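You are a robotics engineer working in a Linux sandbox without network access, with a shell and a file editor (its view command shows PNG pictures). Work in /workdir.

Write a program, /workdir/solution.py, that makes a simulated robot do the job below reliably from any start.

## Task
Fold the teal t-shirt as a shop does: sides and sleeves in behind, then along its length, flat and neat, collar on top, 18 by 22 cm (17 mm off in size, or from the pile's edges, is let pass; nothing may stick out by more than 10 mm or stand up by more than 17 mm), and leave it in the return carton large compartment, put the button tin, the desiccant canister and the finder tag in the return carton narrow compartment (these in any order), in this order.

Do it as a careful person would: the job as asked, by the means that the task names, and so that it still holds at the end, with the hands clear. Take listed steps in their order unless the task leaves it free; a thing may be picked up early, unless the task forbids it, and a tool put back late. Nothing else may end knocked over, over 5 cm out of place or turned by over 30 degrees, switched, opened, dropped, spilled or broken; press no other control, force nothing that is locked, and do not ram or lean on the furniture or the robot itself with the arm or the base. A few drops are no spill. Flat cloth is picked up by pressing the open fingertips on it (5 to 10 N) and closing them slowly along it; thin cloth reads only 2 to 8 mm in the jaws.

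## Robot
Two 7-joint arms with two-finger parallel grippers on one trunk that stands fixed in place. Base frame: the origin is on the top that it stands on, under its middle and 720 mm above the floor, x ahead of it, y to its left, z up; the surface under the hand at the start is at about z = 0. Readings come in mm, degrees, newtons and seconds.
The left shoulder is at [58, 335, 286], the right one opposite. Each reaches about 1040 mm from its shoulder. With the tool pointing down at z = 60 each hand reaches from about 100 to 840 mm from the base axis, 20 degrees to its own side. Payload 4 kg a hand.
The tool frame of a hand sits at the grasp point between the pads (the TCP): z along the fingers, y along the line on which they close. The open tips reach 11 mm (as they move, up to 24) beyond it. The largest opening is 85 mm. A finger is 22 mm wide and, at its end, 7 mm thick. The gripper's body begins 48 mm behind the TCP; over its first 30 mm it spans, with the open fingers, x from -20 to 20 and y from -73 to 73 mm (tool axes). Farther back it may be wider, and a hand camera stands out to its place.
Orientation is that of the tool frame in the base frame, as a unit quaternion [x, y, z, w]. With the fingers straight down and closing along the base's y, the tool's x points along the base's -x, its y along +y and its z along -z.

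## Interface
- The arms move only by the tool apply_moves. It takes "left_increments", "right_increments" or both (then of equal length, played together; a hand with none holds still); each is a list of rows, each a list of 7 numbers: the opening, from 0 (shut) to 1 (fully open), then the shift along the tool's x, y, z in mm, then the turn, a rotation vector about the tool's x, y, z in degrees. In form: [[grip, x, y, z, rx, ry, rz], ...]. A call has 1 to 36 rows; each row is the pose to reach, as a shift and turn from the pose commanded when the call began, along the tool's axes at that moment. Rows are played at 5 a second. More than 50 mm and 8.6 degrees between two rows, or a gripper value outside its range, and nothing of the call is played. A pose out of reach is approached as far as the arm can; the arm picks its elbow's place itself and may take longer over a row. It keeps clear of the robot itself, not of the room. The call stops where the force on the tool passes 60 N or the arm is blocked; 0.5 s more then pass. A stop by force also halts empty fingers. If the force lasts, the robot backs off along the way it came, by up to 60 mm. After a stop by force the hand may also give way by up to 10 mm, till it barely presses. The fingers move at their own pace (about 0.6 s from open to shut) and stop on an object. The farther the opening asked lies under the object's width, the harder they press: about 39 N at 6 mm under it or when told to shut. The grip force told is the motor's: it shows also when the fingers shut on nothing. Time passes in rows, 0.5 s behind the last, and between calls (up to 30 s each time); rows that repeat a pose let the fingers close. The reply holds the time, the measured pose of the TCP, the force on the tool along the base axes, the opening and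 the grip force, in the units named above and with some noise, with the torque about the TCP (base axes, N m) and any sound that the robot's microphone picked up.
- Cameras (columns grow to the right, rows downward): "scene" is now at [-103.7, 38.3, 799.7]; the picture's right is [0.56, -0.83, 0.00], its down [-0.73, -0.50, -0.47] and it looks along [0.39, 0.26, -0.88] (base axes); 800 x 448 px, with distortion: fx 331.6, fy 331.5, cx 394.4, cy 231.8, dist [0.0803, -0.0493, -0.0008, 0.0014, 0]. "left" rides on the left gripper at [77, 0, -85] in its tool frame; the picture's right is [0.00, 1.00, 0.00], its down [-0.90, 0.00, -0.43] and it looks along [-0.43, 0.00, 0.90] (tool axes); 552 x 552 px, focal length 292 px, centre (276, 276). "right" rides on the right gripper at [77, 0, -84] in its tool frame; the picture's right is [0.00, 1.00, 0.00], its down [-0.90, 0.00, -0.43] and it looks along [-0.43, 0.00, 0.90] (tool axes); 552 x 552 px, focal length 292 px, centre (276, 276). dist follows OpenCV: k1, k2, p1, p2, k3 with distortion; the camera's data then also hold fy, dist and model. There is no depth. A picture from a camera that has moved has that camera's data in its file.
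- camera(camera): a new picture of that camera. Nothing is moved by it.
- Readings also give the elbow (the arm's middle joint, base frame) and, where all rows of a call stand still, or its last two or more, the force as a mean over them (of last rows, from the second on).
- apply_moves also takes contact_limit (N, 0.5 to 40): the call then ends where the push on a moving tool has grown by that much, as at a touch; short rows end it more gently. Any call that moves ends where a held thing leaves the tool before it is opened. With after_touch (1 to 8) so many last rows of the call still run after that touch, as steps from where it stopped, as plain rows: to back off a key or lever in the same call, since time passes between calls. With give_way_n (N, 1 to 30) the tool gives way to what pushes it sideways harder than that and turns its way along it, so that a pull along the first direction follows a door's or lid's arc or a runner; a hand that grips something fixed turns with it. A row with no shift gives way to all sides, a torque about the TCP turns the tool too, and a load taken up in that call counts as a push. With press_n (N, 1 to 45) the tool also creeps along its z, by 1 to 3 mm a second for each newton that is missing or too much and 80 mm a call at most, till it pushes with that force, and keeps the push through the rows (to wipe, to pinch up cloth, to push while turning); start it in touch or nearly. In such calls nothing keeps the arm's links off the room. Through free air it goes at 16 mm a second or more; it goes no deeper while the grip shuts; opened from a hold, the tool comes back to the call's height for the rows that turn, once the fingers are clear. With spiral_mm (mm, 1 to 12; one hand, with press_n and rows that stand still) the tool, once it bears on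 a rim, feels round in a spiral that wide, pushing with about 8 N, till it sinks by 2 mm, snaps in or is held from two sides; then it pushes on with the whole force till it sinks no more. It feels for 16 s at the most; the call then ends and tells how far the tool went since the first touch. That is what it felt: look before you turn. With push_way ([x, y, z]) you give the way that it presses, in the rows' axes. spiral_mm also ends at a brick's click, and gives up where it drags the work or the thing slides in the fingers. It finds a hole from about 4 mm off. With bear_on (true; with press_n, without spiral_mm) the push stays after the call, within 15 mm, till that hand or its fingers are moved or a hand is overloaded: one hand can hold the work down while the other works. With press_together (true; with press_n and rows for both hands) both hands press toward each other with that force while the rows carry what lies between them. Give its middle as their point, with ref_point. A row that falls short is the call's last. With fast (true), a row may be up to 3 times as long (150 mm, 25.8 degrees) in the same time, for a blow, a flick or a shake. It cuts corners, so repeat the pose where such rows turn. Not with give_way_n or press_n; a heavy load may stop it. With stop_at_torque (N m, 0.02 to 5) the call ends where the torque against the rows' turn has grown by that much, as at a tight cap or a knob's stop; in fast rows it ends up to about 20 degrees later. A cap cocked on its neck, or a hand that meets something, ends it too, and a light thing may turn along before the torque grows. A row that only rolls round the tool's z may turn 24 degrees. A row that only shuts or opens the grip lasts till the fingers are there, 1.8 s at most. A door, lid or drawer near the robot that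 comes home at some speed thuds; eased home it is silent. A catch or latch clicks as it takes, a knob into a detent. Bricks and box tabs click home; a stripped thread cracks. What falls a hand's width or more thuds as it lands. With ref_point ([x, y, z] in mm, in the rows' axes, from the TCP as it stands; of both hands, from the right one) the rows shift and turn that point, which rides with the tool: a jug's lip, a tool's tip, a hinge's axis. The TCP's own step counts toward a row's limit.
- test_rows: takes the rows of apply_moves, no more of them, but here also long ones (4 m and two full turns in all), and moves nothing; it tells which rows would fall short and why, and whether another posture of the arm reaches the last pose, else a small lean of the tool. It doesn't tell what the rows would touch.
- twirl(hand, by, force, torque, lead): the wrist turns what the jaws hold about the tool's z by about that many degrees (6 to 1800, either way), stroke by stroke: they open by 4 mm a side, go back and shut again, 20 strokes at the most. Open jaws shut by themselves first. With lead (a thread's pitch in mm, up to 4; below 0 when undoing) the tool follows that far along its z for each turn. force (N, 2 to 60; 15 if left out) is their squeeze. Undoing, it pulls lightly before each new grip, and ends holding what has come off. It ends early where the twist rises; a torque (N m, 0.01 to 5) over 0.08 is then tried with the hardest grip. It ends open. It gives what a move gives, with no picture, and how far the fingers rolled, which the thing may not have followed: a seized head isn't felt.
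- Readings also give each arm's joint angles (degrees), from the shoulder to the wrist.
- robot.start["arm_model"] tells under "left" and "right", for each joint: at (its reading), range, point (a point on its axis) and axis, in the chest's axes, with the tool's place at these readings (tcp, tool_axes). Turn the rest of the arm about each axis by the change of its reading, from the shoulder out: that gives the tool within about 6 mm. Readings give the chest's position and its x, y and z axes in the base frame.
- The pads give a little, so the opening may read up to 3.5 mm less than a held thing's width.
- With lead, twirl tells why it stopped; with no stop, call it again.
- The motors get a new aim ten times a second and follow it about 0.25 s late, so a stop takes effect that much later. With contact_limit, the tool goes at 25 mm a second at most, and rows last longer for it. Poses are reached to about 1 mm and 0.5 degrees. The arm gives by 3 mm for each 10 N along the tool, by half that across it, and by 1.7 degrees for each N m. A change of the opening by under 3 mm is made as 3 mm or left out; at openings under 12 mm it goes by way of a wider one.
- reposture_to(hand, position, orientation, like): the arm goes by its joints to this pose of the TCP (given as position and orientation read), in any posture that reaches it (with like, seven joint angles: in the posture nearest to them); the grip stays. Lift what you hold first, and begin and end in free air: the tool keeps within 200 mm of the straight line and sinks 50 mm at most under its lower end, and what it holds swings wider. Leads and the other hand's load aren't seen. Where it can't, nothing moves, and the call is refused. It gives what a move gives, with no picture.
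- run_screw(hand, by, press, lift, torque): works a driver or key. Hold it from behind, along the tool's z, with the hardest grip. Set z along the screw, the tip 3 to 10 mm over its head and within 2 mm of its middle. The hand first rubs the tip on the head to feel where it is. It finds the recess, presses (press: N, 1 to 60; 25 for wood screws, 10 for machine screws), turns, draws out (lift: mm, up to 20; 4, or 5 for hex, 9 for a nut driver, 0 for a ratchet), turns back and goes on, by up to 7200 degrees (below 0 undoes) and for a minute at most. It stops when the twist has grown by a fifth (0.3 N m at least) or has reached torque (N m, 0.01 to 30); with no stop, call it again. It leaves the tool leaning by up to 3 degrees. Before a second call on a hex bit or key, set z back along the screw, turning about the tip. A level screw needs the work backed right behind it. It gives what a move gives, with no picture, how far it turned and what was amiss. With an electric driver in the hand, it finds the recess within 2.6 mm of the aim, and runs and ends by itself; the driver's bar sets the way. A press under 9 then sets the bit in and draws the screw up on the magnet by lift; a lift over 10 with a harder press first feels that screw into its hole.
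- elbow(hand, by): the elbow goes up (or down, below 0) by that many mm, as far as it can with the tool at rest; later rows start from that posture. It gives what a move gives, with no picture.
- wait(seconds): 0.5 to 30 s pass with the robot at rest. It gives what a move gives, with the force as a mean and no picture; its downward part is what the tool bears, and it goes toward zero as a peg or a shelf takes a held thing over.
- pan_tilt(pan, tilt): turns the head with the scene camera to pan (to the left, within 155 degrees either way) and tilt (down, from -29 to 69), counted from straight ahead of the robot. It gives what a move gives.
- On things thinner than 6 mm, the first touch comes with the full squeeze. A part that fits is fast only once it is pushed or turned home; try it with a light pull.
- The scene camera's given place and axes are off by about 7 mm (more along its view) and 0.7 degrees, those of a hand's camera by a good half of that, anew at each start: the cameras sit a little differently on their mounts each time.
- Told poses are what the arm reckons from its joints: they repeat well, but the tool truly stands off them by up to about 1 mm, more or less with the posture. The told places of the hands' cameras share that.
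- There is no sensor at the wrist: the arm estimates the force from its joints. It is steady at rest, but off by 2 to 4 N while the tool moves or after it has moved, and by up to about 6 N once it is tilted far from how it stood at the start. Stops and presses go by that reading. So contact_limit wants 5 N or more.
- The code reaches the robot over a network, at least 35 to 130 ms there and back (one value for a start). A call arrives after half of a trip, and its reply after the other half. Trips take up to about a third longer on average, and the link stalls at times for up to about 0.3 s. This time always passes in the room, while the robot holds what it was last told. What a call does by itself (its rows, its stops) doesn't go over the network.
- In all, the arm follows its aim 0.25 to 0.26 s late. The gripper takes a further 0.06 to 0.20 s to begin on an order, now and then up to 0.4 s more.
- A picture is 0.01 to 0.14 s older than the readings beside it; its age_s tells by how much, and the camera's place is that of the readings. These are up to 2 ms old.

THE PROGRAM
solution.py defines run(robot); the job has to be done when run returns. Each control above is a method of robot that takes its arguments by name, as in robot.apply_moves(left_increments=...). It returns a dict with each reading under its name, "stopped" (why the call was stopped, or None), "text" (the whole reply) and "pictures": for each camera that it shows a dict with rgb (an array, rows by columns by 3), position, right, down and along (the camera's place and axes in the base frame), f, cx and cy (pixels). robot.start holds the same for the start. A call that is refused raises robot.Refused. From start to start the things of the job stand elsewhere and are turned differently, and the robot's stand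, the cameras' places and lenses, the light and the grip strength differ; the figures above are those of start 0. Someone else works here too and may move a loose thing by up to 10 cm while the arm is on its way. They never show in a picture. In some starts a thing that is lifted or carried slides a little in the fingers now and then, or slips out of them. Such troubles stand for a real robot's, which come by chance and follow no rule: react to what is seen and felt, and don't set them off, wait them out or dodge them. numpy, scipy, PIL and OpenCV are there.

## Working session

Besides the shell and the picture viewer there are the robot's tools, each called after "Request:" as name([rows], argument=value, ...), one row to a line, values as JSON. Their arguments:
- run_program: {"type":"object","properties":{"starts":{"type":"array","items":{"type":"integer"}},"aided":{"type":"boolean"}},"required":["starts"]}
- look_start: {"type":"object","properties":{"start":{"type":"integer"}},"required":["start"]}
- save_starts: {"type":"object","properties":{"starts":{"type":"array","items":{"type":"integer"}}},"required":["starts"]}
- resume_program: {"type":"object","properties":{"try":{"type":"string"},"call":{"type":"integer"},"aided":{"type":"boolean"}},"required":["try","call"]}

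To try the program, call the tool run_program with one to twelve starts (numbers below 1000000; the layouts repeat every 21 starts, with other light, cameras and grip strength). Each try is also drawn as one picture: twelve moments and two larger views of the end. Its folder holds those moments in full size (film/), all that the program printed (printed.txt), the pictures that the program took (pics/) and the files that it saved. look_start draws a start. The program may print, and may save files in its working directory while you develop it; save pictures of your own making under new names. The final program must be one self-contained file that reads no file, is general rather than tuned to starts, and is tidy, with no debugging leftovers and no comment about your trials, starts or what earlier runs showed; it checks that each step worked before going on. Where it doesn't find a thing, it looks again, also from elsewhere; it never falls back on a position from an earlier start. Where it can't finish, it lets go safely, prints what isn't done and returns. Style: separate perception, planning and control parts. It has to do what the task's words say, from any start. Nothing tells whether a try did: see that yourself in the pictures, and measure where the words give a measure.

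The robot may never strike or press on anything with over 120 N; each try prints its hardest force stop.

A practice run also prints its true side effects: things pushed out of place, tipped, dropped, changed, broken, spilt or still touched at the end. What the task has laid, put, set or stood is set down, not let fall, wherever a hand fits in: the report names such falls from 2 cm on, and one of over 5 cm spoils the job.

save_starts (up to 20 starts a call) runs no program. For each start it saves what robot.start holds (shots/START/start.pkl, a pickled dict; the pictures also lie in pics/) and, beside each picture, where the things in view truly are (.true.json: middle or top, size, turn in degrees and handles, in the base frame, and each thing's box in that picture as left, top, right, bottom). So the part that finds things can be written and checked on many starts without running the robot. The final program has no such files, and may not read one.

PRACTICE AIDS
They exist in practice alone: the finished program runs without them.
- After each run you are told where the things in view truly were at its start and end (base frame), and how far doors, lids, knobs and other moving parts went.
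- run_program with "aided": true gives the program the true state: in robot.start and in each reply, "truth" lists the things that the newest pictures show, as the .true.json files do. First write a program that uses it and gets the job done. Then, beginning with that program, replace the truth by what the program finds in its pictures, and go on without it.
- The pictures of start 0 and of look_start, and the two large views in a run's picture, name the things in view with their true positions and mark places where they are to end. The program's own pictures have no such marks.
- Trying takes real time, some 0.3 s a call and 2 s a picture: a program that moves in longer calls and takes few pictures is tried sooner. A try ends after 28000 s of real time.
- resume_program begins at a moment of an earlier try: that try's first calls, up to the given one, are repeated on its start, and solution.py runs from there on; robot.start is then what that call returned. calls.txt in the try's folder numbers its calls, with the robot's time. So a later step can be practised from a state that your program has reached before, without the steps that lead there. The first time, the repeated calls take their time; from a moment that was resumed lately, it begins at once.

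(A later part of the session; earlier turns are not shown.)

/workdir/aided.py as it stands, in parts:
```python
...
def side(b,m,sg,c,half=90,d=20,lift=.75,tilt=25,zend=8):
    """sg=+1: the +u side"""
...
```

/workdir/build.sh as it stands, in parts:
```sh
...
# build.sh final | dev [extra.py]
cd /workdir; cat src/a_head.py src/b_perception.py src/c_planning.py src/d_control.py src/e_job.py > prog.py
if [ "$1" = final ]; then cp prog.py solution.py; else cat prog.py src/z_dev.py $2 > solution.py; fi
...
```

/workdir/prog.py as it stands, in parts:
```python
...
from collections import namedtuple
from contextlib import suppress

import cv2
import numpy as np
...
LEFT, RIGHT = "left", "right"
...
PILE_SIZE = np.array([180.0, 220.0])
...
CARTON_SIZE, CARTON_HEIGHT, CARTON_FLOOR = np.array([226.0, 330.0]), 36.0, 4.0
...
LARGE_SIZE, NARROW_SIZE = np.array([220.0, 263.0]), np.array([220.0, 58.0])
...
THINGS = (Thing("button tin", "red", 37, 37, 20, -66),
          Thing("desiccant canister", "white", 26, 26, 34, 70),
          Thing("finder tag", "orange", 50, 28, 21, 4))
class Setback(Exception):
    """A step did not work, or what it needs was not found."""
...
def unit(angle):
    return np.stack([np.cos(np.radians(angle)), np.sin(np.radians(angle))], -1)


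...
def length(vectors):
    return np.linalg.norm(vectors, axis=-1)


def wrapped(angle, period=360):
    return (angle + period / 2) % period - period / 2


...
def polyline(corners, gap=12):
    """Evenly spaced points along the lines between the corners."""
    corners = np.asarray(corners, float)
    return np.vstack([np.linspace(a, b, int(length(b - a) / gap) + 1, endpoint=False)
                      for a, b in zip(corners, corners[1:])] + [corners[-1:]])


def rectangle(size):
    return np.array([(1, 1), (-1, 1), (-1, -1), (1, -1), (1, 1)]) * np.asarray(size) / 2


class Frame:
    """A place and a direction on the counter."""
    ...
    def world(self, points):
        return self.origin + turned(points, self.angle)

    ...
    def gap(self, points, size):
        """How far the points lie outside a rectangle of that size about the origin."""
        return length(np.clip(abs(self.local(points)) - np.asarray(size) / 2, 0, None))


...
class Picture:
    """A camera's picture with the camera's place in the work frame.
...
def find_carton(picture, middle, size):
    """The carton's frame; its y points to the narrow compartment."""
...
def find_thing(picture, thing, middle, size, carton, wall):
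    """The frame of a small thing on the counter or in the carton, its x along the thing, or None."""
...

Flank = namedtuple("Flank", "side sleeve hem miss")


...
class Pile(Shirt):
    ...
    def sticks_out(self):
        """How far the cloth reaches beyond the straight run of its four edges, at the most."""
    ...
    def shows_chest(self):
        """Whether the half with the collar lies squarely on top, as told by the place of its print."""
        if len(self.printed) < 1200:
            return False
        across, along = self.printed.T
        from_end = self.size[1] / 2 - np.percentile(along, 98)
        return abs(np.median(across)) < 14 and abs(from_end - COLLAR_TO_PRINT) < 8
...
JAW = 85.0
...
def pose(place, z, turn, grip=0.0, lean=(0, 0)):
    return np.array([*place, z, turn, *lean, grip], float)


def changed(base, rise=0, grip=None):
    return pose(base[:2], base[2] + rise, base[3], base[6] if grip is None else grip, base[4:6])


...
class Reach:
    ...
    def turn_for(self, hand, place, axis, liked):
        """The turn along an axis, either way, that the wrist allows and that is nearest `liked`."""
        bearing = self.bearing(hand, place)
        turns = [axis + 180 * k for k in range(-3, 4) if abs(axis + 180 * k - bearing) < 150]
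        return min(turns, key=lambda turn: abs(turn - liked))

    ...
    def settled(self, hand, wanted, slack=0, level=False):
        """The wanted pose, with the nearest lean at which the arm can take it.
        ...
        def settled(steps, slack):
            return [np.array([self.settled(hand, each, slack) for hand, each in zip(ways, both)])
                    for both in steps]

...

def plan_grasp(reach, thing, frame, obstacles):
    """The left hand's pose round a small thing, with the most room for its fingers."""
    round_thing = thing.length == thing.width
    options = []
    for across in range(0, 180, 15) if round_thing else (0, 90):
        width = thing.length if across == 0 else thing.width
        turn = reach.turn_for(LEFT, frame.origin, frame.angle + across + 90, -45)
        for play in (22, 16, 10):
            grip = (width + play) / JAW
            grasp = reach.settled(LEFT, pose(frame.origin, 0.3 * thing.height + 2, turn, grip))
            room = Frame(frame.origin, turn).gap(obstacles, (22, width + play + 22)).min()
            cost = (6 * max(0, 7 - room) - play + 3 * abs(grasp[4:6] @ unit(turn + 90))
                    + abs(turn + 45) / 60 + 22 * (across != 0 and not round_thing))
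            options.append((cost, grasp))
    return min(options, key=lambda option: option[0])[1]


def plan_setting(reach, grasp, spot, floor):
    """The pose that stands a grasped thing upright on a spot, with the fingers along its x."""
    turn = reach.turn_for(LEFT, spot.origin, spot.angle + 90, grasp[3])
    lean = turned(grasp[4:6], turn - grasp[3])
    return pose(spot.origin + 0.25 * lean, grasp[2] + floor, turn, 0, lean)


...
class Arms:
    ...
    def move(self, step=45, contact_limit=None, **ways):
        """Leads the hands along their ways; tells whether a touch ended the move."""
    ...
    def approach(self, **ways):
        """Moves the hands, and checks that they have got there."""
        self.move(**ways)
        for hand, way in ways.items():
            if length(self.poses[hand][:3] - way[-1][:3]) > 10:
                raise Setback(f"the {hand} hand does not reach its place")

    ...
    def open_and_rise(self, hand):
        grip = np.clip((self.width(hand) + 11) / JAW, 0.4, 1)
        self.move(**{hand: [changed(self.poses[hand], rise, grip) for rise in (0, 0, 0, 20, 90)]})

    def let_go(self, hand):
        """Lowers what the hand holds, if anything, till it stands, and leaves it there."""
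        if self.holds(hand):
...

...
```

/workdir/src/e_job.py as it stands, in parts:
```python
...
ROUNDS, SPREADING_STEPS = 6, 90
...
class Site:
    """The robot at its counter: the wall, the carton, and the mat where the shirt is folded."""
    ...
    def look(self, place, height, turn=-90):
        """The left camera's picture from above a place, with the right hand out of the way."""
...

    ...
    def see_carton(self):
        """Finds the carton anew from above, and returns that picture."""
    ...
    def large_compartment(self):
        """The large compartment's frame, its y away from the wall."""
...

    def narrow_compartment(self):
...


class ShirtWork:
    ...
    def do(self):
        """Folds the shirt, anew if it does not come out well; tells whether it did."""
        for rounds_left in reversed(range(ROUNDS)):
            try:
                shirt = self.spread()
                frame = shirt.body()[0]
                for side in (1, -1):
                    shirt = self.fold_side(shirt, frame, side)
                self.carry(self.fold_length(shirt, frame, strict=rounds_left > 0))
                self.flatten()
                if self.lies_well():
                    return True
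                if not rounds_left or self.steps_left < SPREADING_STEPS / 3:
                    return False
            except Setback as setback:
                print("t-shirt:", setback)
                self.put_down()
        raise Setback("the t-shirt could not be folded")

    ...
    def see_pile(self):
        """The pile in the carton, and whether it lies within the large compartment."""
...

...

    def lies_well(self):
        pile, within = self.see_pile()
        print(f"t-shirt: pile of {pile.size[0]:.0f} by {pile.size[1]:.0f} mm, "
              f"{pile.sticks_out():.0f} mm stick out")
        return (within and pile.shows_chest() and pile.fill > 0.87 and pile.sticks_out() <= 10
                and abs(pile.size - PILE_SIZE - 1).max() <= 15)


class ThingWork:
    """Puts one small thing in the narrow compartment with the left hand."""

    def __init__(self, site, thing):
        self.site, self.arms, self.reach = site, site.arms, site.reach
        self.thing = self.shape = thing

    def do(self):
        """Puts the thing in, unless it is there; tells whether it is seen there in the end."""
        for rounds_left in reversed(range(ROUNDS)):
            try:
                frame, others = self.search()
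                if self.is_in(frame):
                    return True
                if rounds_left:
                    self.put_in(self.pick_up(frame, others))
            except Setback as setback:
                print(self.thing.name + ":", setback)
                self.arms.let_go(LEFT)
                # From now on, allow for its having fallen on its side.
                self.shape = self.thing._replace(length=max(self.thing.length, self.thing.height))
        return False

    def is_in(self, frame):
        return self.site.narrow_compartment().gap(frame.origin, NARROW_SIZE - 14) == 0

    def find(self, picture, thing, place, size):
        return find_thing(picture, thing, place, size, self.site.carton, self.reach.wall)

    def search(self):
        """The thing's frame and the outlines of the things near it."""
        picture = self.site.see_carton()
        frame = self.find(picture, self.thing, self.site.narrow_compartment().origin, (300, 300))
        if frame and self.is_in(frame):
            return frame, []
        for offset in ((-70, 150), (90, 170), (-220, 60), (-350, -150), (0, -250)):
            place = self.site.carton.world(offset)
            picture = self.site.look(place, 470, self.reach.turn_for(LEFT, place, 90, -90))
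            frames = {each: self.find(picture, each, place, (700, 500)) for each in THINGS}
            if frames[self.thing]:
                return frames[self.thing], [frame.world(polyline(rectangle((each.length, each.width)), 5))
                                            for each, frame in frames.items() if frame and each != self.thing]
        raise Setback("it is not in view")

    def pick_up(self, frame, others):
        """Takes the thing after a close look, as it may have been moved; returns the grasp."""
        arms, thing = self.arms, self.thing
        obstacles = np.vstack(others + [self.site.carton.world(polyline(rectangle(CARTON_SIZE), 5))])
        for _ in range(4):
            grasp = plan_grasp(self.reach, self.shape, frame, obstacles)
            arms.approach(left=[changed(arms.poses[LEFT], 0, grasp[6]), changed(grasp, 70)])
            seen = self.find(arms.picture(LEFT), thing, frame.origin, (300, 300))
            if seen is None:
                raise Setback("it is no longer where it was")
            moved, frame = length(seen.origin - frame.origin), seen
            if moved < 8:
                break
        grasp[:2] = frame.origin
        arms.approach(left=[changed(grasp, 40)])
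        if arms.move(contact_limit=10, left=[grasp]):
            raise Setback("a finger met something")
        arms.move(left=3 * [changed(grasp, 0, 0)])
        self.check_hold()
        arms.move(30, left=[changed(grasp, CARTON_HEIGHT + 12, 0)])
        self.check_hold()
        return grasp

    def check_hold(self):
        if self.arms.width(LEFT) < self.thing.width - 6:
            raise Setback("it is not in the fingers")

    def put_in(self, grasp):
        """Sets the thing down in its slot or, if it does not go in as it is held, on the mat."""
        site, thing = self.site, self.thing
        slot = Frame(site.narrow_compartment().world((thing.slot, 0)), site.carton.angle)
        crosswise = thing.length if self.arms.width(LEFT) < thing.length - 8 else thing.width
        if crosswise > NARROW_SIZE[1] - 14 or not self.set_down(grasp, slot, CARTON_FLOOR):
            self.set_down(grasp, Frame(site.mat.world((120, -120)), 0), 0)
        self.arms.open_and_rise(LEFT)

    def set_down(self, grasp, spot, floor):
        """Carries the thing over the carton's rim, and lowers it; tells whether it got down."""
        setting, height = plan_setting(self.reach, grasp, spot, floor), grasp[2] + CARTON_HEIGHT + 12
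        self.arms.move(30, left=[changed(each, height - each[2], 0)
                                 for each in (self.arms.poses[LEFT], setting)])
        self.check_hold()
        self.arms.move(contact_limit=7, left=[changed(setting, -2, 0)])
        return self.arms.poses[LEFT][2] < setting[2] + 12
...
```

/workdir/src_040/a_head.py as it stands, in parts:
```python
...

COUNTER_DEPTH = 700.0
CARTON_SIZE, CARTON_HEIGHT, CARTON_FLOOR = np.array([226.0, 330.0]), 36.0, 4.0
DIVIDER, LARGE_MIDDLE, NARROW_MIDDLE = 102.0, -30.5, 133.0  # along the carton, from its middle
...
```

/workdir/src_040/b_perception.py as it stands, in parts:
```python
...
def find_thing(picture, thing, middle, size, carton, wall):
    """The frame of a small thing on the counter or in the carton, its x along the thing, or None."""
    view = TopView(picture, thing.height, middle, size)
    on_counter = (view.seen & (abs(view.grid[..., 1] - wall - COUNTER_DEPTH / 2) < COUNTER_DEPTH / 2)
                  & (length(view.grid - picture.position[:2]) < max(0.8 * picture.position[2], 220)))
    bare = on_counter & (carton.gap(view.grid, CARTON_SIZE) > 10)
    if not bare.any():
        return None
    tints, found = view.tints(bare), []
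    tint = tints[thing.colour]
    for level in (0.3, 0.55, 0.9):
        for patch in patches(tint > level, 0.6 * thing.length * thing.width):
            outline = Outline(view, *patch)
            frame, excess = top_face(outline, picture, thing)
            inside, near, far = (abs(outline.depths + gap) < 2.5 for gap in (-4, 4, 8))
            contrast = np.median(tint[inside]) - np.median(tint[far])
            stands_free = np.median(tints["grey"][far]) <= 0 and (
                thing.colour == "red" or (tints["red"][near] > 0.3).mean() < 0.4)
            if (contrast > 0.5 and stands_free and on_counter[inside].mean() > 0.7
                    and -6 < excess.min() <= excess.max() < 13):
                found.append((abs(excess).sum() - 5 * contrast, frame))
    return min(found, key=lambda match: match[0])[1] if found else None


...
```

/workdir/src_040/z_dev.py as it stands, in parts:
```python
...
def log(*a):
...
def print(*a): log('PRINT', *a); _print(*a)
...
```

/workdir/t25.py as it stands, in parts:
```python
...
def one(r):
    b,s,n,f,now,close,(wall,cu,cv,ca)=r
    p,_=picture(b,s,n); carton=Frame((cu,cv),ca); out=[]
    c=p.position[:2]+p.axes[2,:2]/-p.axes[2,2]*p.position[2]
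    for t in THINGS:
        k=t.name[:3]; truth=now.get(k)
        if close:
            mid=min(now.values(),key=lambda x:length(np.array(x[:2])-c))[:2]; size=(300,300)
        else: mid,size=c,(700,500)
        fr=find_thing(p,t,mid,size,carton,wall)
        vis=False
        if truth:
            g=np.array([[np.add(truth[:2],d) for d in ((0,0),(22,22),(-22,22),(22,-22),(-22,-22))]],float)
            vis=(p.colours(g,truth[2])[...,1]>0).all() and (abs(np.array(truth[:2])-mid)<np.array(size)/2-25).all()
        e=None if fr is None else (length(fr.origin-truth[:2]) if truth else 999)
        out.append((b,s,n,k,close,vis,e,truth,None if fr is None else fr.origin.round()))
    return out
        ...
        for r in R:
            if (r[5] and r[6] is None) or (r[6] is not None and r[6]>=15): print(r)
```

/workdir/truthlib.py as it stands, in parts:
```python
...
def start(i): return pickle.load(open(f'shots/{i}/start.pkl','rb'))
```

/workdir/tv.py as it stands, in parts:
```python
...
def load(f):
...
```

View /tmp/a.png

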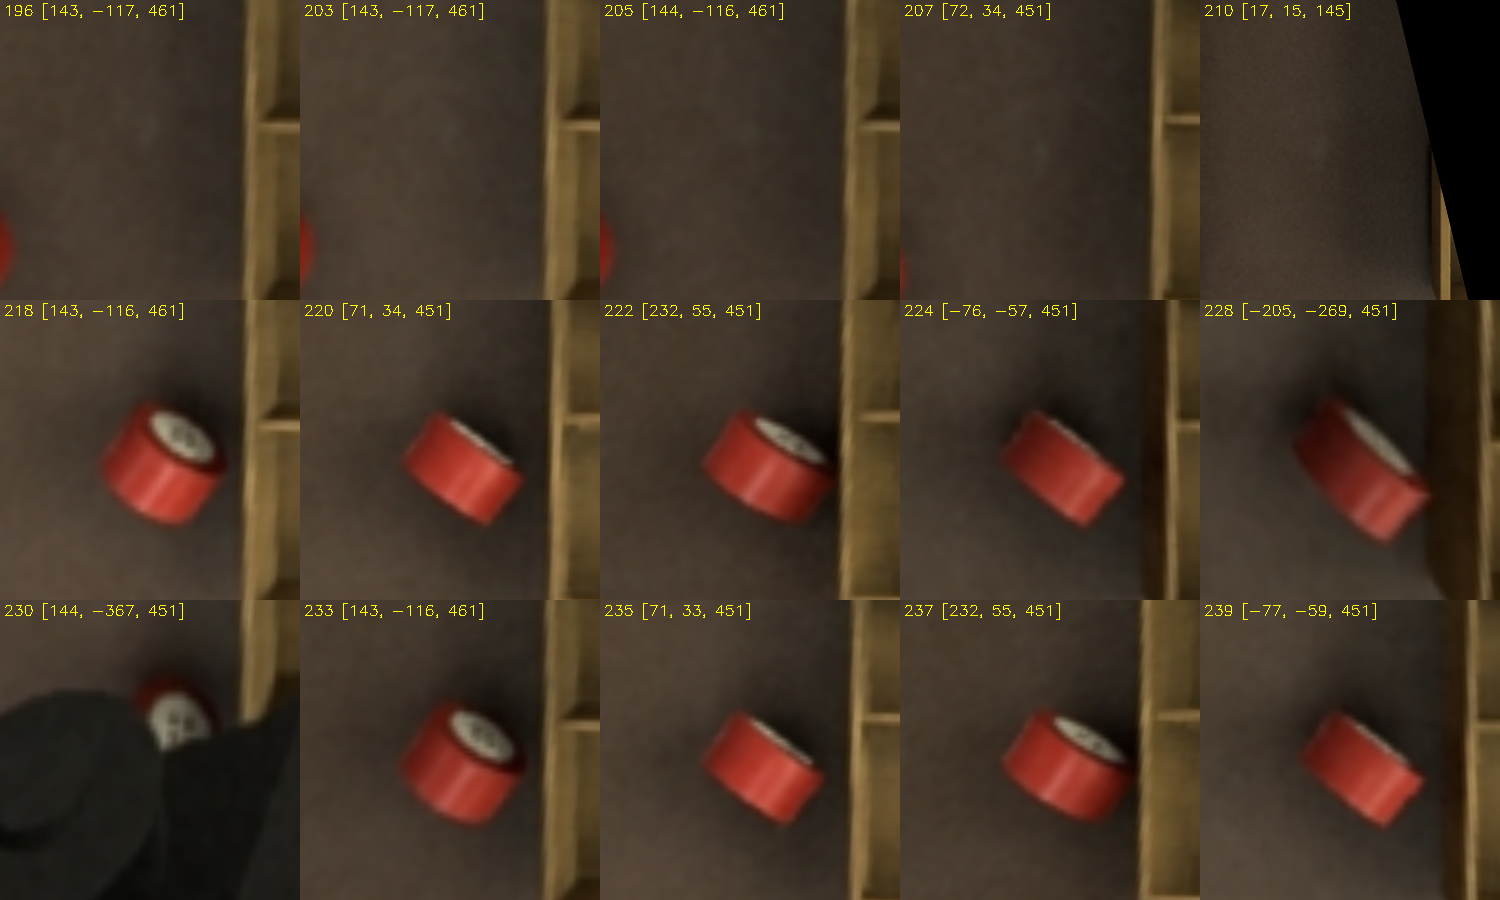

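```bash
cd /workdir; ls x*.py; grep -l "arm_model\|MODEL" x*.py; head -30 x3.py; ls runs | tail -20; python - <<'E'
import re
def sub(path, old, new):
    s=open(path).read(); assert s.count(old)==1,(path,old,s.count(old)); open(path,'w').write(s.replace(old,new))

sub('src/b_perception.py','''Flank = namedtuple("Flank", "side sleeve hem miss")
''','''class Sighting(namedtuple("Sighting", "frame shape")):
    """Where a small thing is, and its shape as it stands or lies there."""

    def rim(self):
        return self.frame.world(polyline(rectangle((self.shape.length, self.shape.width)), 5))


def toppled(thing):
    """The shape of a thing that has fallen on its side."""
    shorter, longer = sorted((thing.length, thing.height))
    return thing._replace(length=longer, width=shorter, height=thing.width)


Flank = namedtuple("Flank", "side sleeve hem miss")
''')

s=open('src/c_planning.py').read()
a=s.index('def plan_grasp'); b=s.index('def plan_setting')
s=s[:a]+'''def plan_grasp(reach, sighting, obstacles):
    """The left hand's pose round a small thing, with the most room for its fingers."""
    frame, shape = sighting
    round_thing, options = shape.length == shape.width, []
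    for across in range(0, 180, 15) if round_thing else (0, 90):
        width = shape.length if across == 0 else shape.width
        turn = reach.turn_for(LEFT, frame.origin, frame.angle + across + 90, -45)
        for play, aside in product((22, 16, 10), (0, 5, -5)):
            spot, grip = frame.origin + aside * unit(turn), (width + play) / JAW
            grasp = reach.settled(LEFT, pose(spot, 0.3 * shape.height + 2, turn, grip))
            room = Frame(spot, turn).gap(obstacles, (22, width + play + 22)).min()
            cost = (6 * max(0, 7 - room) - play + 3 * abs(aside) + 3 * abs(grasp[4:6] @ unit(turn + 90))
                    + abs(turn + 45) / 60 + 22 * (across != 0 and not round_thing))
            options.append((cost, grasp))
    return min(options, key=lambda option: option[0])[1]


'''+s[b:]
open('src/c_planning.py','w').write(s)
sub('src/a_head.py','from contextlib import suppress\n','from contextlib import suppress\nfrom itertools import product\n')

s=open('src/e_job.py').read()
a=s.index('class ThingWork'); b=s.index('    def put_in')
s=s[:a]+'''class ThingWork:
    """Puts one small thing in the narrow compartment with the left hand."""

    def __init__(self, site, thing):
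        self.site, self.arms, self.reach = site, site.arms, site.reach
        self.thing, self.may_have_fallen = thing, False

    def do(self):
        """Puts the thing in, unless it is there; tells whether it is seen there in the end."""
        for rounds_left in reversed(range(ROUNDS)):
            try:
                seen, others = self.search()
                if self.is_in(seen):
                    return True
                if rounds_left:
                    self.put_in(self.pick_up(seen, others))
            except Setback as setback:
                print(self.thing.name + ":", setback)
                self.arms.let_go(LEFT)
                self.may_have_fallen = True
        return False

    def is_in(self, seen):
        return self.site.narrow_compartment().gap(seen.frame.origin, NARROW_SIZE - 14) == 0

    def find(self, picture, thing, place, size):
        """A sighting of the thing as it stands or else as it lies on its side, or None."""
        for shape in (thing, toppled(thing)):
            frame = find_thing(picture, shape, place, size, self.site.carton, self.reach.wall)
            if frame:
                # A tall thing on its side can pass for a standing one, but it takes more room.
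                longest = max(shape.length, shape.height if self.may_have_fallen else 0)
                return Sighting(frame, shape._replace(length=longest))
        return None

    def search(self):
        """A sighting of the thing, and the rims of the things near it."""
        picture = self.site.see_carton()
        seen = self.find(picture, self.thing, self.site.narrow_compartment().origin, (300, 300))
        if seen and self.is_in(seen):
            return seen, []
        for offset in ((-70, 150), (90, 170), (-220, 60), (-350, -150), (0, -250)):
            place = self.site.carton.world(offset)
            picture = self.site.look(place, 470, self.reach.turn_for(LEFT, place, 90, -90))
            sightings = {thing: self.find(picture, thing, place, (700, 500)) for thing in THINGS}
            seen = sightings.pop(self.thing)
            if seen:
                return seen, [other.rim() for other in sightings.values() if other]
        raise Setback("it is not in view")

    def pick_up(self, seen, others):
        """Takes the thing after a close look, as it may have been moved; returns the grasp."""
        arms = self.arms
        obstacles = np.vstack(others + [self.site.carton.world(polyline(rectangle(CARTON_SIZE), 5))])
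        for _ in range(4):
            grasp = plan_grasp(self.reach, seen, obstacles)
            arms.approach(left=[changed(arms.poses[LEFT], 0, grasp[6]), changed(grasp, 70)])
            planned, seen = seen, self.find(arms.picture(LEFT), self.thing, seen.frame.origin, (300, 300))
            if seen is None:
                raise Setback("it is no longer where it was")
            shift = seen.frame.origin - planned.frame.origin
            if length(shift) < 8 and seen.shape == planned.shape:
                break
        grasp[:2] += shift
        on_shirt = self.site.large_compartment().gap(grasp[:2], LARGE_SIZE) == 0
        level = CARTON_FLOOR + 6 if on_shirt else 0
        arms.approach(left=[changed(grasp, 40)])
        if arms.move(contact_limit=10, left=[changed(grasp, level)]):
            raise Setback("a finger met something")
        arms.move(left=3 * [changed(grasp, level, 0)])
        self.check_hold()
        arms.move(30, left=[changed(grasp, CARTON_HEIGHT + 12, 0)])
        self.check_hold()
        return grasp

    def check_hold(self):
        if self.arms.width(LEFT) < min(self.thing.width, self.thing.height) - 6:
            raise Setback("it is not in the fingers")

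'''+s[b:]
open('src/e_job.py','w').write(s)

sub('src/e_job.py','''                if self.lies_well():
                    return True
                if not rounds_left or self.steps_left < SPREADING_STEPS / 3:
                    return False
''','''                if self.lies_well(margin=2 if self.steps_left > SPREADING_STEPS / 2 and rounds_left > 2 else 0):
                    return True
                if not rounds_left or self.steps_left < SPREADING_STEPS / 3:
                    return False
''')
E
cat > t41.py <<'E'
import glob,sys,numpy as np,cv2
from prog import *
from tv import load
W=Rotation.from_euler('z',-45,degrees=True)
tin=W.apply([311,454,19]); print(tin)
p=Picture(load('runs/040_start109/pics/218_left.png'),W); carton=find_carton(p,p.position[:2],(520,620)); print(carton.origin,carton.angle)
for f in sorted(glob.glob('runs/040_start109/pics/*_left.png')):
    n=int(f.split('/')[-1][:3])
    if not 216<n<300: continue
    p=Picture(load(f),W)
    r=[find_thing(p,s,tin[:2],(700,500),carton,-380) for s in (THINGS[0],toppled(THINGS[0]))]
    print(n,np.round(p.position-tin),[None if x is None else ((x.origin-tin[:2]).round(1).tolist(),round(wrapped(x.angle,180))) for x in r])
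E
cat src/a_head.py src/b_perception.py src/c_planning.py src/d_control.py src/e_job.py > prog.py; python t41.py
```

```text
x1.py
x2.py
x3.py
x4.py
x5.py
xr.py
x2.py
x3.py
xr.py
def resumed(robot, wall, carton, err, angle=-45):
    site = Site.__new__(Site); to_work = Rotation.from_euler("z", angle, degrees=True)
    st = dict(robot.start); st.setdefault('arm_model', ARM); st.setdefault('chest position', [0.1, 0.1, 285.6])
    site.reach = Reach(st, to_work, wall); site.arms = Arms(robot, to_work, site.reach); site.arms.camera_error = np.array(err)
    for h in SIDE:
        if site.arms.poses[h][6] < 0.1: site.arms.poses[h][6] = 0
    site.carton = Frame(carton[:2], carton[2]); near = carton[0] - 113
    site.mat = Frame((min(305, near - 203), wall + 496), 0); site.room = min(near - site.mat.origin[0] - 178, 50)
    log('SITE wall', wall, 'carton', site.carton.origin, carton[2], 'err', np.array(err))
    return site
def _cp(pile):
    frame, size = pile.box(); print(f"pile {size[0]:.0f}x{size[1]:.0f} rag {pile.raggedness(frame):.0f}")
ShirtWork.check_pile = staticmethod(_cp)
ARM = {'left': {'at': [0.61, 8.56, 33.1, 98.49, -4.83, 74.37, -146.54], 'range': [[-175.0, 175.0], [-126.0, 126.0], [-175.0, 175.0], [2.0, 145.0], [-175.0, 175.0], [-117.0, 117.0], [-175.0, 175.0]], 'point': [[60.0, 330.0, -128.3], [60.1, 335.4, 0.0], [91.4, 341.4, 208.1], [126.1, 335.7, 415.6], [296.9, 441.1, 359.0], [382.0, 497.3, 330.4], [382.2, 497.2, 163.0]], 'axis': [[0.0, 0.0, -1.0], [0.0106, 0.9999, 0.0], [0.1488, -0.0016, 0.9889], [-0.5311, 0.8434, 0.0813], [0.803, 0.5316, -0.2692], [-0.552, 0.8339, 0.0002], [0.0002, 0.0003, -1.0]], 'tcp': [382.2, 497.3, 20.9], 'tool_axes': [[-1.0, -0.0007, -0.0002], [-0.0007, 1.0, 0.0003], [0.0002, 0.0003, -1.0]]}, 'right': {'at': [50.27, 25.06, 0.68, 75.4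, -0.25, 79.46, 130.43], 'range': [[-175.0, 175.0], [-126.0, 126.0], [-175.0, 175.0], [2.0, 145.0], [-175.0, 175.0], [-117.0, 117.0], [-175.0, 175.0]], 'point': [[60.0, -330.0, -128.3], [64.1, -333.4, 0.0], [126.0, -269.0, 190.6], [178.1, -196.3, 381.2], [306.1, -36.1, 343.3], [373.5, 43.3, 324.1], [373.6, 43.6, 156.6]], 'axis': [[0.0, 0.0, 1.0], [-0.7691, 0.6392, 0.0], [-0.2707, -0.3257, -0.9059], [-0.7621, 0.6474, -0.005], [-0.6374, -0.7489, 0.1815], [-0.7616, 0.648, -0.0008], [-0.0016, -0.0007, 1.0]], 'tcp': [373.8, 43.6, 14.6], 'tool_axes': [[-1.0, -0.0008, -0.0016], [-0.0008, 1.0, 0.0006], [0.0016, 0.0007, -1.0]]}}
_mv = Arms.move
def _move(s, *a, **k):
    if getattr(s, 'watch', 0) and 'left' in k and len(k['left']) > 7 and k['left'][-1][6] == 0:
        n = len(k['left'])
        for i, j in ((0, 4), (4, 6), (6, n)):
            r = _mv(s, **{h: [changed(x, -1.5) for x in w[i:j]] for h, w in k.items()}); s.picture(LEFT); s.picture(RIGHT)
        return r
    return _mv(s, *a, **k)
Arms.move = _move
def dev(robot):
    site = resumed(robot, -452, (685.5, -12.1, 0.9), (3.7, -3.9), -44.5); w = ShirtWork(site)
    site.arms.aim_head(-10, 50)
    strip = w.survey(level=6)
    pile = w.fold_length(strip, Frame((305, 46), 0.8)); site.arms.watch = 1; w.carry(pile); site.arms.watch = 0; w.flatten()
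039_start67
039_start68
039_start69
039_start70
039_start71
039_start72
039_start73
039_start74
040_start100
040_start101
040_start102
040_start103
040_start104
040_start105
040_start106
040_start107
040_start108
040_start109
040_start110
040_start111
[540.93668761 101.11626971  19.        ]
[688.53537458 -12.20700724] 0.5676776699000072
218 [ 143. -116.  461.] [([0.7, 7.9], 41), ([1.7, 8.1], 41)]
220 [ 71.  34. 451.] [None, ([5.1, 8.8], 36)]
222 [232.  55. 451.] [None, ([8.6, 10.7], 39)]
224 [-76. -57. 451.] [None, ([1.8, 6.0], 36)]
228 [-205. -269.  451.] [None, ([-1.9, 5.3], 42)]
230 [ 144. -367.  451.] [None, None]
233 [ 143. -116.  461.] [([0.4, 7.7], 42), ([2.7, 7.1], 44)]
235 [ 71.  33. 451.] [None, ([5.0, 8.5], 37)]
237 [232.  55. 451.] [None, ([8.3, 10.2], 39)]
239 [-77. -59. 451.] [None, ([1.6, 5.9], 37)]
243 [-205. -268.  451.] [None, ([-1.2, 4.7], 45)]
245 [ 145. -367.  452.] [None, None]
248 [ 144. -117.  461.] [([0.5, 8.2], 42), ([1.5, 7.9], 44)]
250 [ 73.  34. 451.] [None, ([5.2, 8.9], 36)]
252 [233.  55. 450.] [None, ([8.2, 10.6], 39)]
254 [-76. -57. 450.] [None, ([1.6, 6.1], 37)]
258 [-205. -267.  451.] [None, ([-1.4, 3.9], 45)]
260 [ 147. -365.  451.] [None, None]
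263 [ 144. -116.  461.] [([0.6, 8.0], 42), ([1.5, 7.8], 42)]
265 [ 72.  34. 451.] [None, ([5.0, 8.5], 37)]
267 [232.  56. 451.] [None, ([8.6, 10.2], 38)]
269 [-77. -58. 451.] [None, ([1.3, 5.8], 36)]
272 [-206. -269.  451.] [None, ([-1.7, 4.2], 45)]
274 [ 147. -366.  450.] [None, None]
278 [ 144. -116.  461.] [([0.8, 7.7], 42), ([1.6, 7.8], 42)]
280 [ 74.  33. 450.] [None, ([5.2, 8.6], 38)]
282 [233.  55. 452.] [None, ([7.9, 10.5], 39)]
284 [-77. -57. 451.] [None, ([1.6, 6.2], 36)]
287 [-205. -268.  451.] [None, ([-2.0, 5.5], 41)]
289 [ 145. -367.  452.] [None, None]
292 [ 144. -117.  461.] [([0.7, 8.0], 42), ([1.9, 7.5], 42)]
294 [ 72.  34. 451.] [None, ([5.2, 8.6], 37)]
297 [139.  68. 170.] [None, ([4.5, 10.1], 34)]
```

```bash
cd /workdir; python - <<'E'
def sub(path, old, new):
    s=open(path).read(); assert s.count(old)==1,(path,old,s.count(old)); open(path,'w').write(s.replace(old,new))
sub('src/e_job.py','''                if self.lies_well(margin=2 if self.steps_left > SPREADING_STEPS / 2 and rounds_left > 2 else 0):
                    return True
                if not rounds_left or self.steps_left < SPREADING_STEPS / 3:
                    return False
''','''                spare_rounds = rounds_left if self.steps_left > SPREADING_STEPS / 3 else 0
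                if self.lies_well(margin=spare_rounds // 2):
                    return True
                if not spare_rounds:
                    return False
''')
sub('src/e_job.py','''    def lies_well(self):
        pile, within = self.see_pile()
''','''    def lies_well(self, margin=0):
        """Whether the pile lies in its compartment as asked, with that many mm to spare."""
        pile, within = self.see_pile()
''')
sub('src/e_job.py','''        return (within and pile.shows_chest() and pile.fill > 0.87 and pile.sticks_out() <= 10
                and abs(pile.size - PILE_SIZE - 1).max() <= 15)
''','''        return (within and pile.shows_chest() and pile.fill > 0.87 and pile.sticks_out() <= 10 - margin
                and abs(pile.size - PILE_SIZE - 1).max() <= 15 - margin)
''')
E
cat > x6.py <<'E'
def dev(robot):
    site = Site(robot); arms = site.arms
    log('SITE wall', site.reach.wall, 'carton', site.carton.origin, site.carton.angle, 'err3', arms.camera_error)
    rng = np.random.default_rng(int(robot.start['pictures']['scene']['rgb'].sum()))
    for thing in THINGS:
        w = ThingWork(site, thing)
        try:
            seen, others = w.search(); g = w.pick_up(seen, others)
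            spot = g[:2]
            if thing.colour == 'red': spot = site.carton.world((-113 - rng.uniform(30, 42), rng.uniform(90, 150)))
            turn = rng.uniform(-100, -50)
            arms.move(30, left=[pose(spot, 70, turn), pose(spot, 50, turn, 0, 72 * unit(turn)), pose(spot, 22, turn, 0, 72 * unit(turn))])
            arms.open_and_rise(LEFT)
        except Setback as e: print('setup', e); arms.let_go(LEFT)
    print('toppled')
    r = [ThingWork(site, thing).do() for _ in range(2) for thing in THINGS]
    print(r)
E
./build.sh dev x6.py; sed -i 's/fr=find_thing(p,t,mid,size,carton,wall)/fr=find_thing(p,t,mid,size,carton,wall) or (os.environ.get("TOP") and find_thing(p,toppled(t),mid,size,carton,wall)) or None/' t25.py; (time python t25.py; TOP=1 python t25.py v) 2>&1 | tail -70
```

```text
1453 solution.py
des far ok 241 err 1.9 5.1 missed 0 false 0
des close ok 193 err 2.2 5.2 missed 7 false 4
fin far ok 241 err 3.2 5.7 missed 0 false 0
fin close ok 112 err 2.6 4.6 missed 9 false 0

real	0m53.512s
user	1m42.682s
sys	0m2.435s
but far ok 241 err 1.6 4.6 missed 6 false 6
but close ok 174 err 2.5 6.0 missed 14 false 9
des far ok 241 err 1.9 5.1 missed 0 false 1
des close ok 196 err 2.4 5.7 missed 4 false 4
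fin far ok 241 err 3.2 5.7 missed 0 false 0
fin close ok 112 err 2.6 4.6 missed 9 false 3
('026', 0, 109, 'but', True, np.False_, np.float64(20.997237178067103), [617, 114, 14], array([638., 118.]))
('026', 0, 111, 'but', True, np.True_, None, [617, 114, 14], None)
('026', 0, 111, 'fin', True, np.True_, None, [735, 209, 11], None)
('026', 0, 118, 'but', True, np.False_, np.float64(21.88247930549737), [617, 114, 14], array([638., 119.]))
('026', 0, 120, 'but', True, np.True_, None, [617, 114, 14], None)
('026', 0, 120, 'fin', True, np.True_, None, [735, 209, 11], None)
('026', 0, 129, 'but', True, np.True_, None, [617, 114, 14], None)
('026', 0, 129, 'fin', True, np.True_, None, [735, 209, 11], None)
('026', 0, 136, 'but', True, np.False_, np.float64(21.177666754584408), [617, 114, 14], array([638., 118.]))
('026', 0, 138, 'but', True, np.True_, None, [617, 114, 14], None)
('026', 0, 138, 'fin', True, np.True_, None, [735, 209, 11], None)
('026', 18, 137, 'but', True, np.True_, None, [619, 119, 14], None)
('026', 18, 153, 'but', False, np.True_, None, [619, 119, 14], None)
('026', 18, 155, 'but', False, np.False_, np.float64(562.6049293882375), [619, 119, 14], array([ 945., -340.]))
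('026', 18, 166, 'but', False, np.True_, None, [619, 119, 14], None)
('026', 18, 168, 'but', False, np.False_, np.float64(563.1840019774405), [619, 119, 14], array([ 944., -341.]))
('026', 18, 185, 'but', False, np.True_, None, [619, 119, 14], None)
('026', 18, 185, 'des', False, np.False_, np.float64(718.0934352059775), [754, 108, 21], array([40., 31.]))
('026', 18, 187, 'but', False, np.False_, np.float64(562.648184690244), [619, 119, 14], array([ 944., -340.]))
('026', 3, 141, 'but', False, np.True_, None, [617, 116, 14], None)
('026', 3, 143, 'but', False, np.False_, np.float64(556.9168616599846), [617, 116, 14], array([ 942., -336.]))
('026', 3, 154, 'but', False, np.True_, None, [617, 116, 14], None)
('026', 3, 156, 'but', False, np.False_, np.float64(556.8569765395271), [617, 116, 14], array([ 942., -336.]))
('026', 3, 167, 'but', False, np.True_, None, [617, 116, 14], None)
('026', 3, 169, 'but', False, np.False_, np.float64(556.9169040085508), [617, 116, 14], array([ 942., -336.]))
('026', 7, 86, 'but', True, np.True_, None, [552, 132, 14], None)
('026', 7, 86, 'fin', True, np.True_, None, [674, 194, 11], None)
('026', 7, 95, 'but', True, np.True_, None, [552, 132, 14], None)
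('026', 7, 95, 'fin', True, np.True_, None, [674, 194, 11], None)
('026', 7, 104, 'but', True, np.True_, None, [552, 132, 14], None)
('026', 7, 104, 'des', True, np.True_, None, [687, 129, 21], None)
('026', 7, 104, 'fin', True, np.True_, None, [674, 194, 11], None)
('026', 7, 113, 'but', True, np.True_, None, [552, 132, 14], None)
('026', 7, 113, 'fin', True, np.True_, None, [674, 194, 11], None)
('027', 0, 138, 'but', True, np.False_, np.float64(19.79694937030461), [619, 114, 14], array([638., 119.]))
('028', 1, 137, 'fin', True, np.False_, np.float64(192.9696260931348), [754, 219, 11], array([585., 125.]))
('028', 15, 137, 'but', True, np.False_, np.float64(36.000835667667175), [617, 111, 14], array([653., 116.]))
('028', 18, 139, 'but', True, np.True_, None, [620, 112, 14], None)
('035', 34, 159, 'des', True, np.False_, np.float64(67.23484827458674), [619, 199, 17], array([581., 254.]))
('036', 36, 156, 'but', True, np.False_, np.float64(36.076749714634055), [619, 116, 14], array([655., 122.]))
('036', 37, 478, 'but', True, np.True_, None, [621, 112, 14], None)
('036', 37, 478, 'des', True, np.True_, None, [532, 162, 17], None)
('036', 37, 491, 'des', True, np.False_, np.float64(179.50069637747927), [532, 162, 17], array([698., 232.]))
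('036', 37, 491, 'fin', True, np.True_, None, [774, 208, 11], None)
('036', 37, 493, 'fin', True, np.False_, np.float64(26.530561038954268), [774, 208, 11], array([751., 196.]))
('036', 39, 160, 'but', True, np.True_, None, [619, 117, 14], None)
('036', 42, 128, 'but', True, np.True_, np.float64(19.697715603592208), [484, 124, 10], array([466., 132.]))
('036', 42, 128, 'des', True, np.False_, np.float64(329.7723122386042), [676, 211, 17], array([346., 198.]))
('036', 44, 333, 'but', True, np.True_, None, [618, 115, 14], None)
('036', 44, 347, 'des', True, np.True_, None, [739, 193, 17], None)
('036', 44, 347, 'fin', True, np.False_, np.float64(304.16900687291695), [794, 210, 11], array([575.,  -1.]))
('036', 47, 152, 'but', True, np.True_, None, [617, 114, 14], None)
('036', 47, 152, 'des', True, np.True_, None, [579, 218, 17], None)
('037', 55, 127, 'des', True, np.False_, np.float64(66.45487190567746), [619, 199, 17], array([577., 250.]))
('037', 70, 469, 'but', True, np.False_, np.float64(24.00803456034671), [519, 112, 14], array([542., 117.]))
('037', 91, 274, 'but', True, np.False_, np.float64(18.142507379623925), [532, 122, 14], array([550., 124.]))
```

```bash
cd /workdir; python - <<'E'
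def sub(path, old, new):
    s=open(path).read(); assert s.count(old)==1,(path,old,s.count(old)); open(path,'w').write(s.replace(old,new))
sub('src/b_perception.py','''    on_counter = (view.seen & (abs(view.grid[..., 1] - wall - COUNTER_DEPTH / 2) < COUNTER_DEPTH / 2)
                  & (length(view.grid - picture.position[:2]) < max(0.8 * picture.position[2], 220)))
''','''    first, last = (BASE_RADIUS, wall), (carton.origin[0] + COUNTER_END, wall + COUNTER_DEPTH)
    on_counter = (view.seen & ((first < view.grid) & (view.grid < last)).all(-1)
                  & (length(view.grid - picture.position[:2]) < max(0.8 * picture.position[2], 220)))
''')
sub('src/a_head.py','''COUNTER_DEPTH = 700.0
''','''BASE_RADIUS, COUNTER_DEPTH = 90.0, 700.0
COUNTER_END = 200.0  # beyond the carton's middle, at the most
''')
E
./build.sh dev x6.py; sed 's/fr=find_thing(p,t,mid,size,carton,wall) or .*/fr=find_thing(p,toppled(t),mid,size,carton,wall)/; s/if (r\[5\] and r\[6\] is None) or /if /' t25.py > t42.py; python t25.py; python t42.py v | cut -c1-150
```

```text
1455 solution.py
but far ok 241 err 1.6 4.6 missed 6 false 0
but close ok 174 err 2.6 6.0 missed 14 false 1
des far ok 241 err 1.9 5.1 missed 0 false 0
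des close ok 193 err 2.2 5.2 missed 7 false 4
fin far ok 241 err 3.2 5.9 missed 0 false 0
fin close ok 112 err 2.7 4.6 missed 9 false 0
but far ok 51 err 4.6 8.6 missed 196 false 0
but close ok 129 err 7.9 14.1 missed 34 false 34
des far ok 185 err 3.3 7.5 missed 56 false 0
des close ok 172 err 3.8 7.8 missed 23 false 4
fin far ok 241 err 4.6 8.2 missed 0 false 0
fin close ok 112 err 3.7 6.5 missed 9 false 3
('026', 0, 81, 'but', True, np.True_, np.float64(16.069059889914385), [453, 137, 10], array([469., 138.]))
('026', 0, 109, 'but', True, np.False_, np.float64(20.997237178067103), [617, 114, 14], array([638., 118.]))
('026', 0, 118, 'but', True, np.False_, np.float64(21.88247930549737), [617, 114, 14], array([638., 119.]))
('026', 0, 136, 'but', True, np.False_, np.float64(21.177666754584408), [617, 114, 14], array([638., 118.]))
('026', 1, 97, 'but', True, np.False_, np.float64(18.007204911778313), [618, 116, 14], array([636., 117.]))
('026', 14, 104, 'but', True, np.True_, np.float64(15.21428519409565), [395, 100, 10], array([407.,  90.]))
('026', 14, 114, 'but', True, np.True_, np.float64(18.023311216614108), [424, 195, 10], array([442., 196.]))
('026', 2, 127, 'but', True, np.True_, np.float64(16.03119135876652), [620, 112, 14], array([636., 113.]))
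('026', 2, 129, 'but', True, np.True_, np.float64(15.000025366426232), [620, 112, 14], array([635., 112.]))
('026', 20, 104, 'but', True, np.True_, np.float64(17.377718366865448), [414, 160, 10], array([431., 156.]))
('027', 0, 106, 'but', True, np.True_, np.float64(16.07668118518232), [453, 137, 10], array([469., 139.]))
('027', 0, 138, 'but', True, np.False_, np.float64(19.79694937030461), [619, 114, 14], array([638., 119.]))
('027', 12, 100, 'but', True, np.False_, np.float64(23.064215188351305), [617, 112, 14], array([640., 114.]))
('027', 2, 118, 'but', True, np.False_, np.float64(16.002453121176615), [614, 107, 14], array([630., 108.]))
('027', 5, 138, 'but', True, np.True_, np.float64(16.045748714582388), [506, 173, 10], array([522., 172.]))
('027', 8, 88, 'but', True, np.True_, np.float64(17.733543698625407), [455, 174, 10], array([472., 169.]))
('027', 8, 103, 'but', True, np.False_, np.float64(15.309606627587732), [614, 120, 14], array([627., 112.]))
('027', 8, 107, 'des', True, np.True_, np.float64(93.67552478523163), [718, 215, 17], array([811., 228.]))
('027', 8, 119, 'but', True, np.True_, np.float64(15.855413330532812), [614, 120, 14], array([627., 111.]))
('028', 1, 137, 'fin', True, np.False_, np.float64(192.9696260931348), [754, 219, 11], array([585., 125.]))
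('028', 1, 167, 'but', True, np.False_, np.float64(23.024646019737567), [614, 115, 14], array([637., 116.]))
('028', 15, 137, 'but', True, np.False_, np.float64(36.000835667667175), [617, 111, 14], array([653., 116.]))
('035', 33, 152, 'but', True, np.False_, np.float64(21.03479191588654), [618, 115, 14], array([639., 116.]))
('035', 34, 159, 'but', True, np.True_, np.float64(15.0328566017214), [479, 186, 10], array([494., 185.]))
('035', 34, 159, 'des', True, np.False_, np.float64(69.31919576865045), [619, 199, 17], array([581., 257.]))
('036', 36, 156, 'but', True, np.False_, np.float64(36.0767497342909), [619, 116, 14], array([655., 122.]))
('036', 37, 461, 'but', True, np.True_, np.float64(15.150567079220417), [455, 191, 10], array([470., 189.]))
('036', 37, 491, 'des', True, np.False_, np.float64(182.05562336824426), [532, 162, 17], array([696., 240.]))
('036', 37, 493, 'fin', True, np.False_, np.float64(26.530561038954268), [774, 208, 11], array([751., 196.]))
('036', 41, 130, 'but', True, np.True_, np.float64(19.171669447806288), [414, 160, 10], array([433., 157.]))
('036', 42, 128, 'des', True, np.False_, np.float64(332.3616253420361), [676, 211, 17], array([344., 196.]))
('036', 43, 155, 'but', True, np.True_, np.float64(15.195508520366898), [485, 168, 10], array([500., 166.]))
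('036', 43, 185, 'but', True, np.False_, np.float64(25.145133245289347), [620, 115, 14], array([645., 117.]))
('036', 44, 347, 'fin', True, np.False_, np.float64(304.16900687291695), [794, 210, 11], array([575.,  -1.]))
('036', 44, 375, 'but', True, np.True_, np.float64(16.009135654484226), [618, 115, 14], array([634., 114.]))
('037', 52, 121, 'but', True, np.True_, np.float64(16.014704186991448), [487, 139, 10], array([503., 140.]))
('037', 54, 150, 'but', True, np.False_, np.float64(22.00135775069089), [619, 118, 14], array([641., 118.]))
('037', 56, 125, 'but', True, np.True_, np.float64(16.3783393541592), [396, 102, 10], array([412.,  98.]))
('037', 58, 159, 'but', True, np.True_, np.float64(16.03436408430598), [455, 191, 10], array([471., 192.]))
('037', 70, 469, 'but', True, np.False_, np.float64(24.00803456034671), [519, 112, 14], array([542., 117.]))
('037', 91, 274, 'but', True, np.False_, np.float64(18.15934491320728), [532, 122, 14], array([550., 124.]))
```

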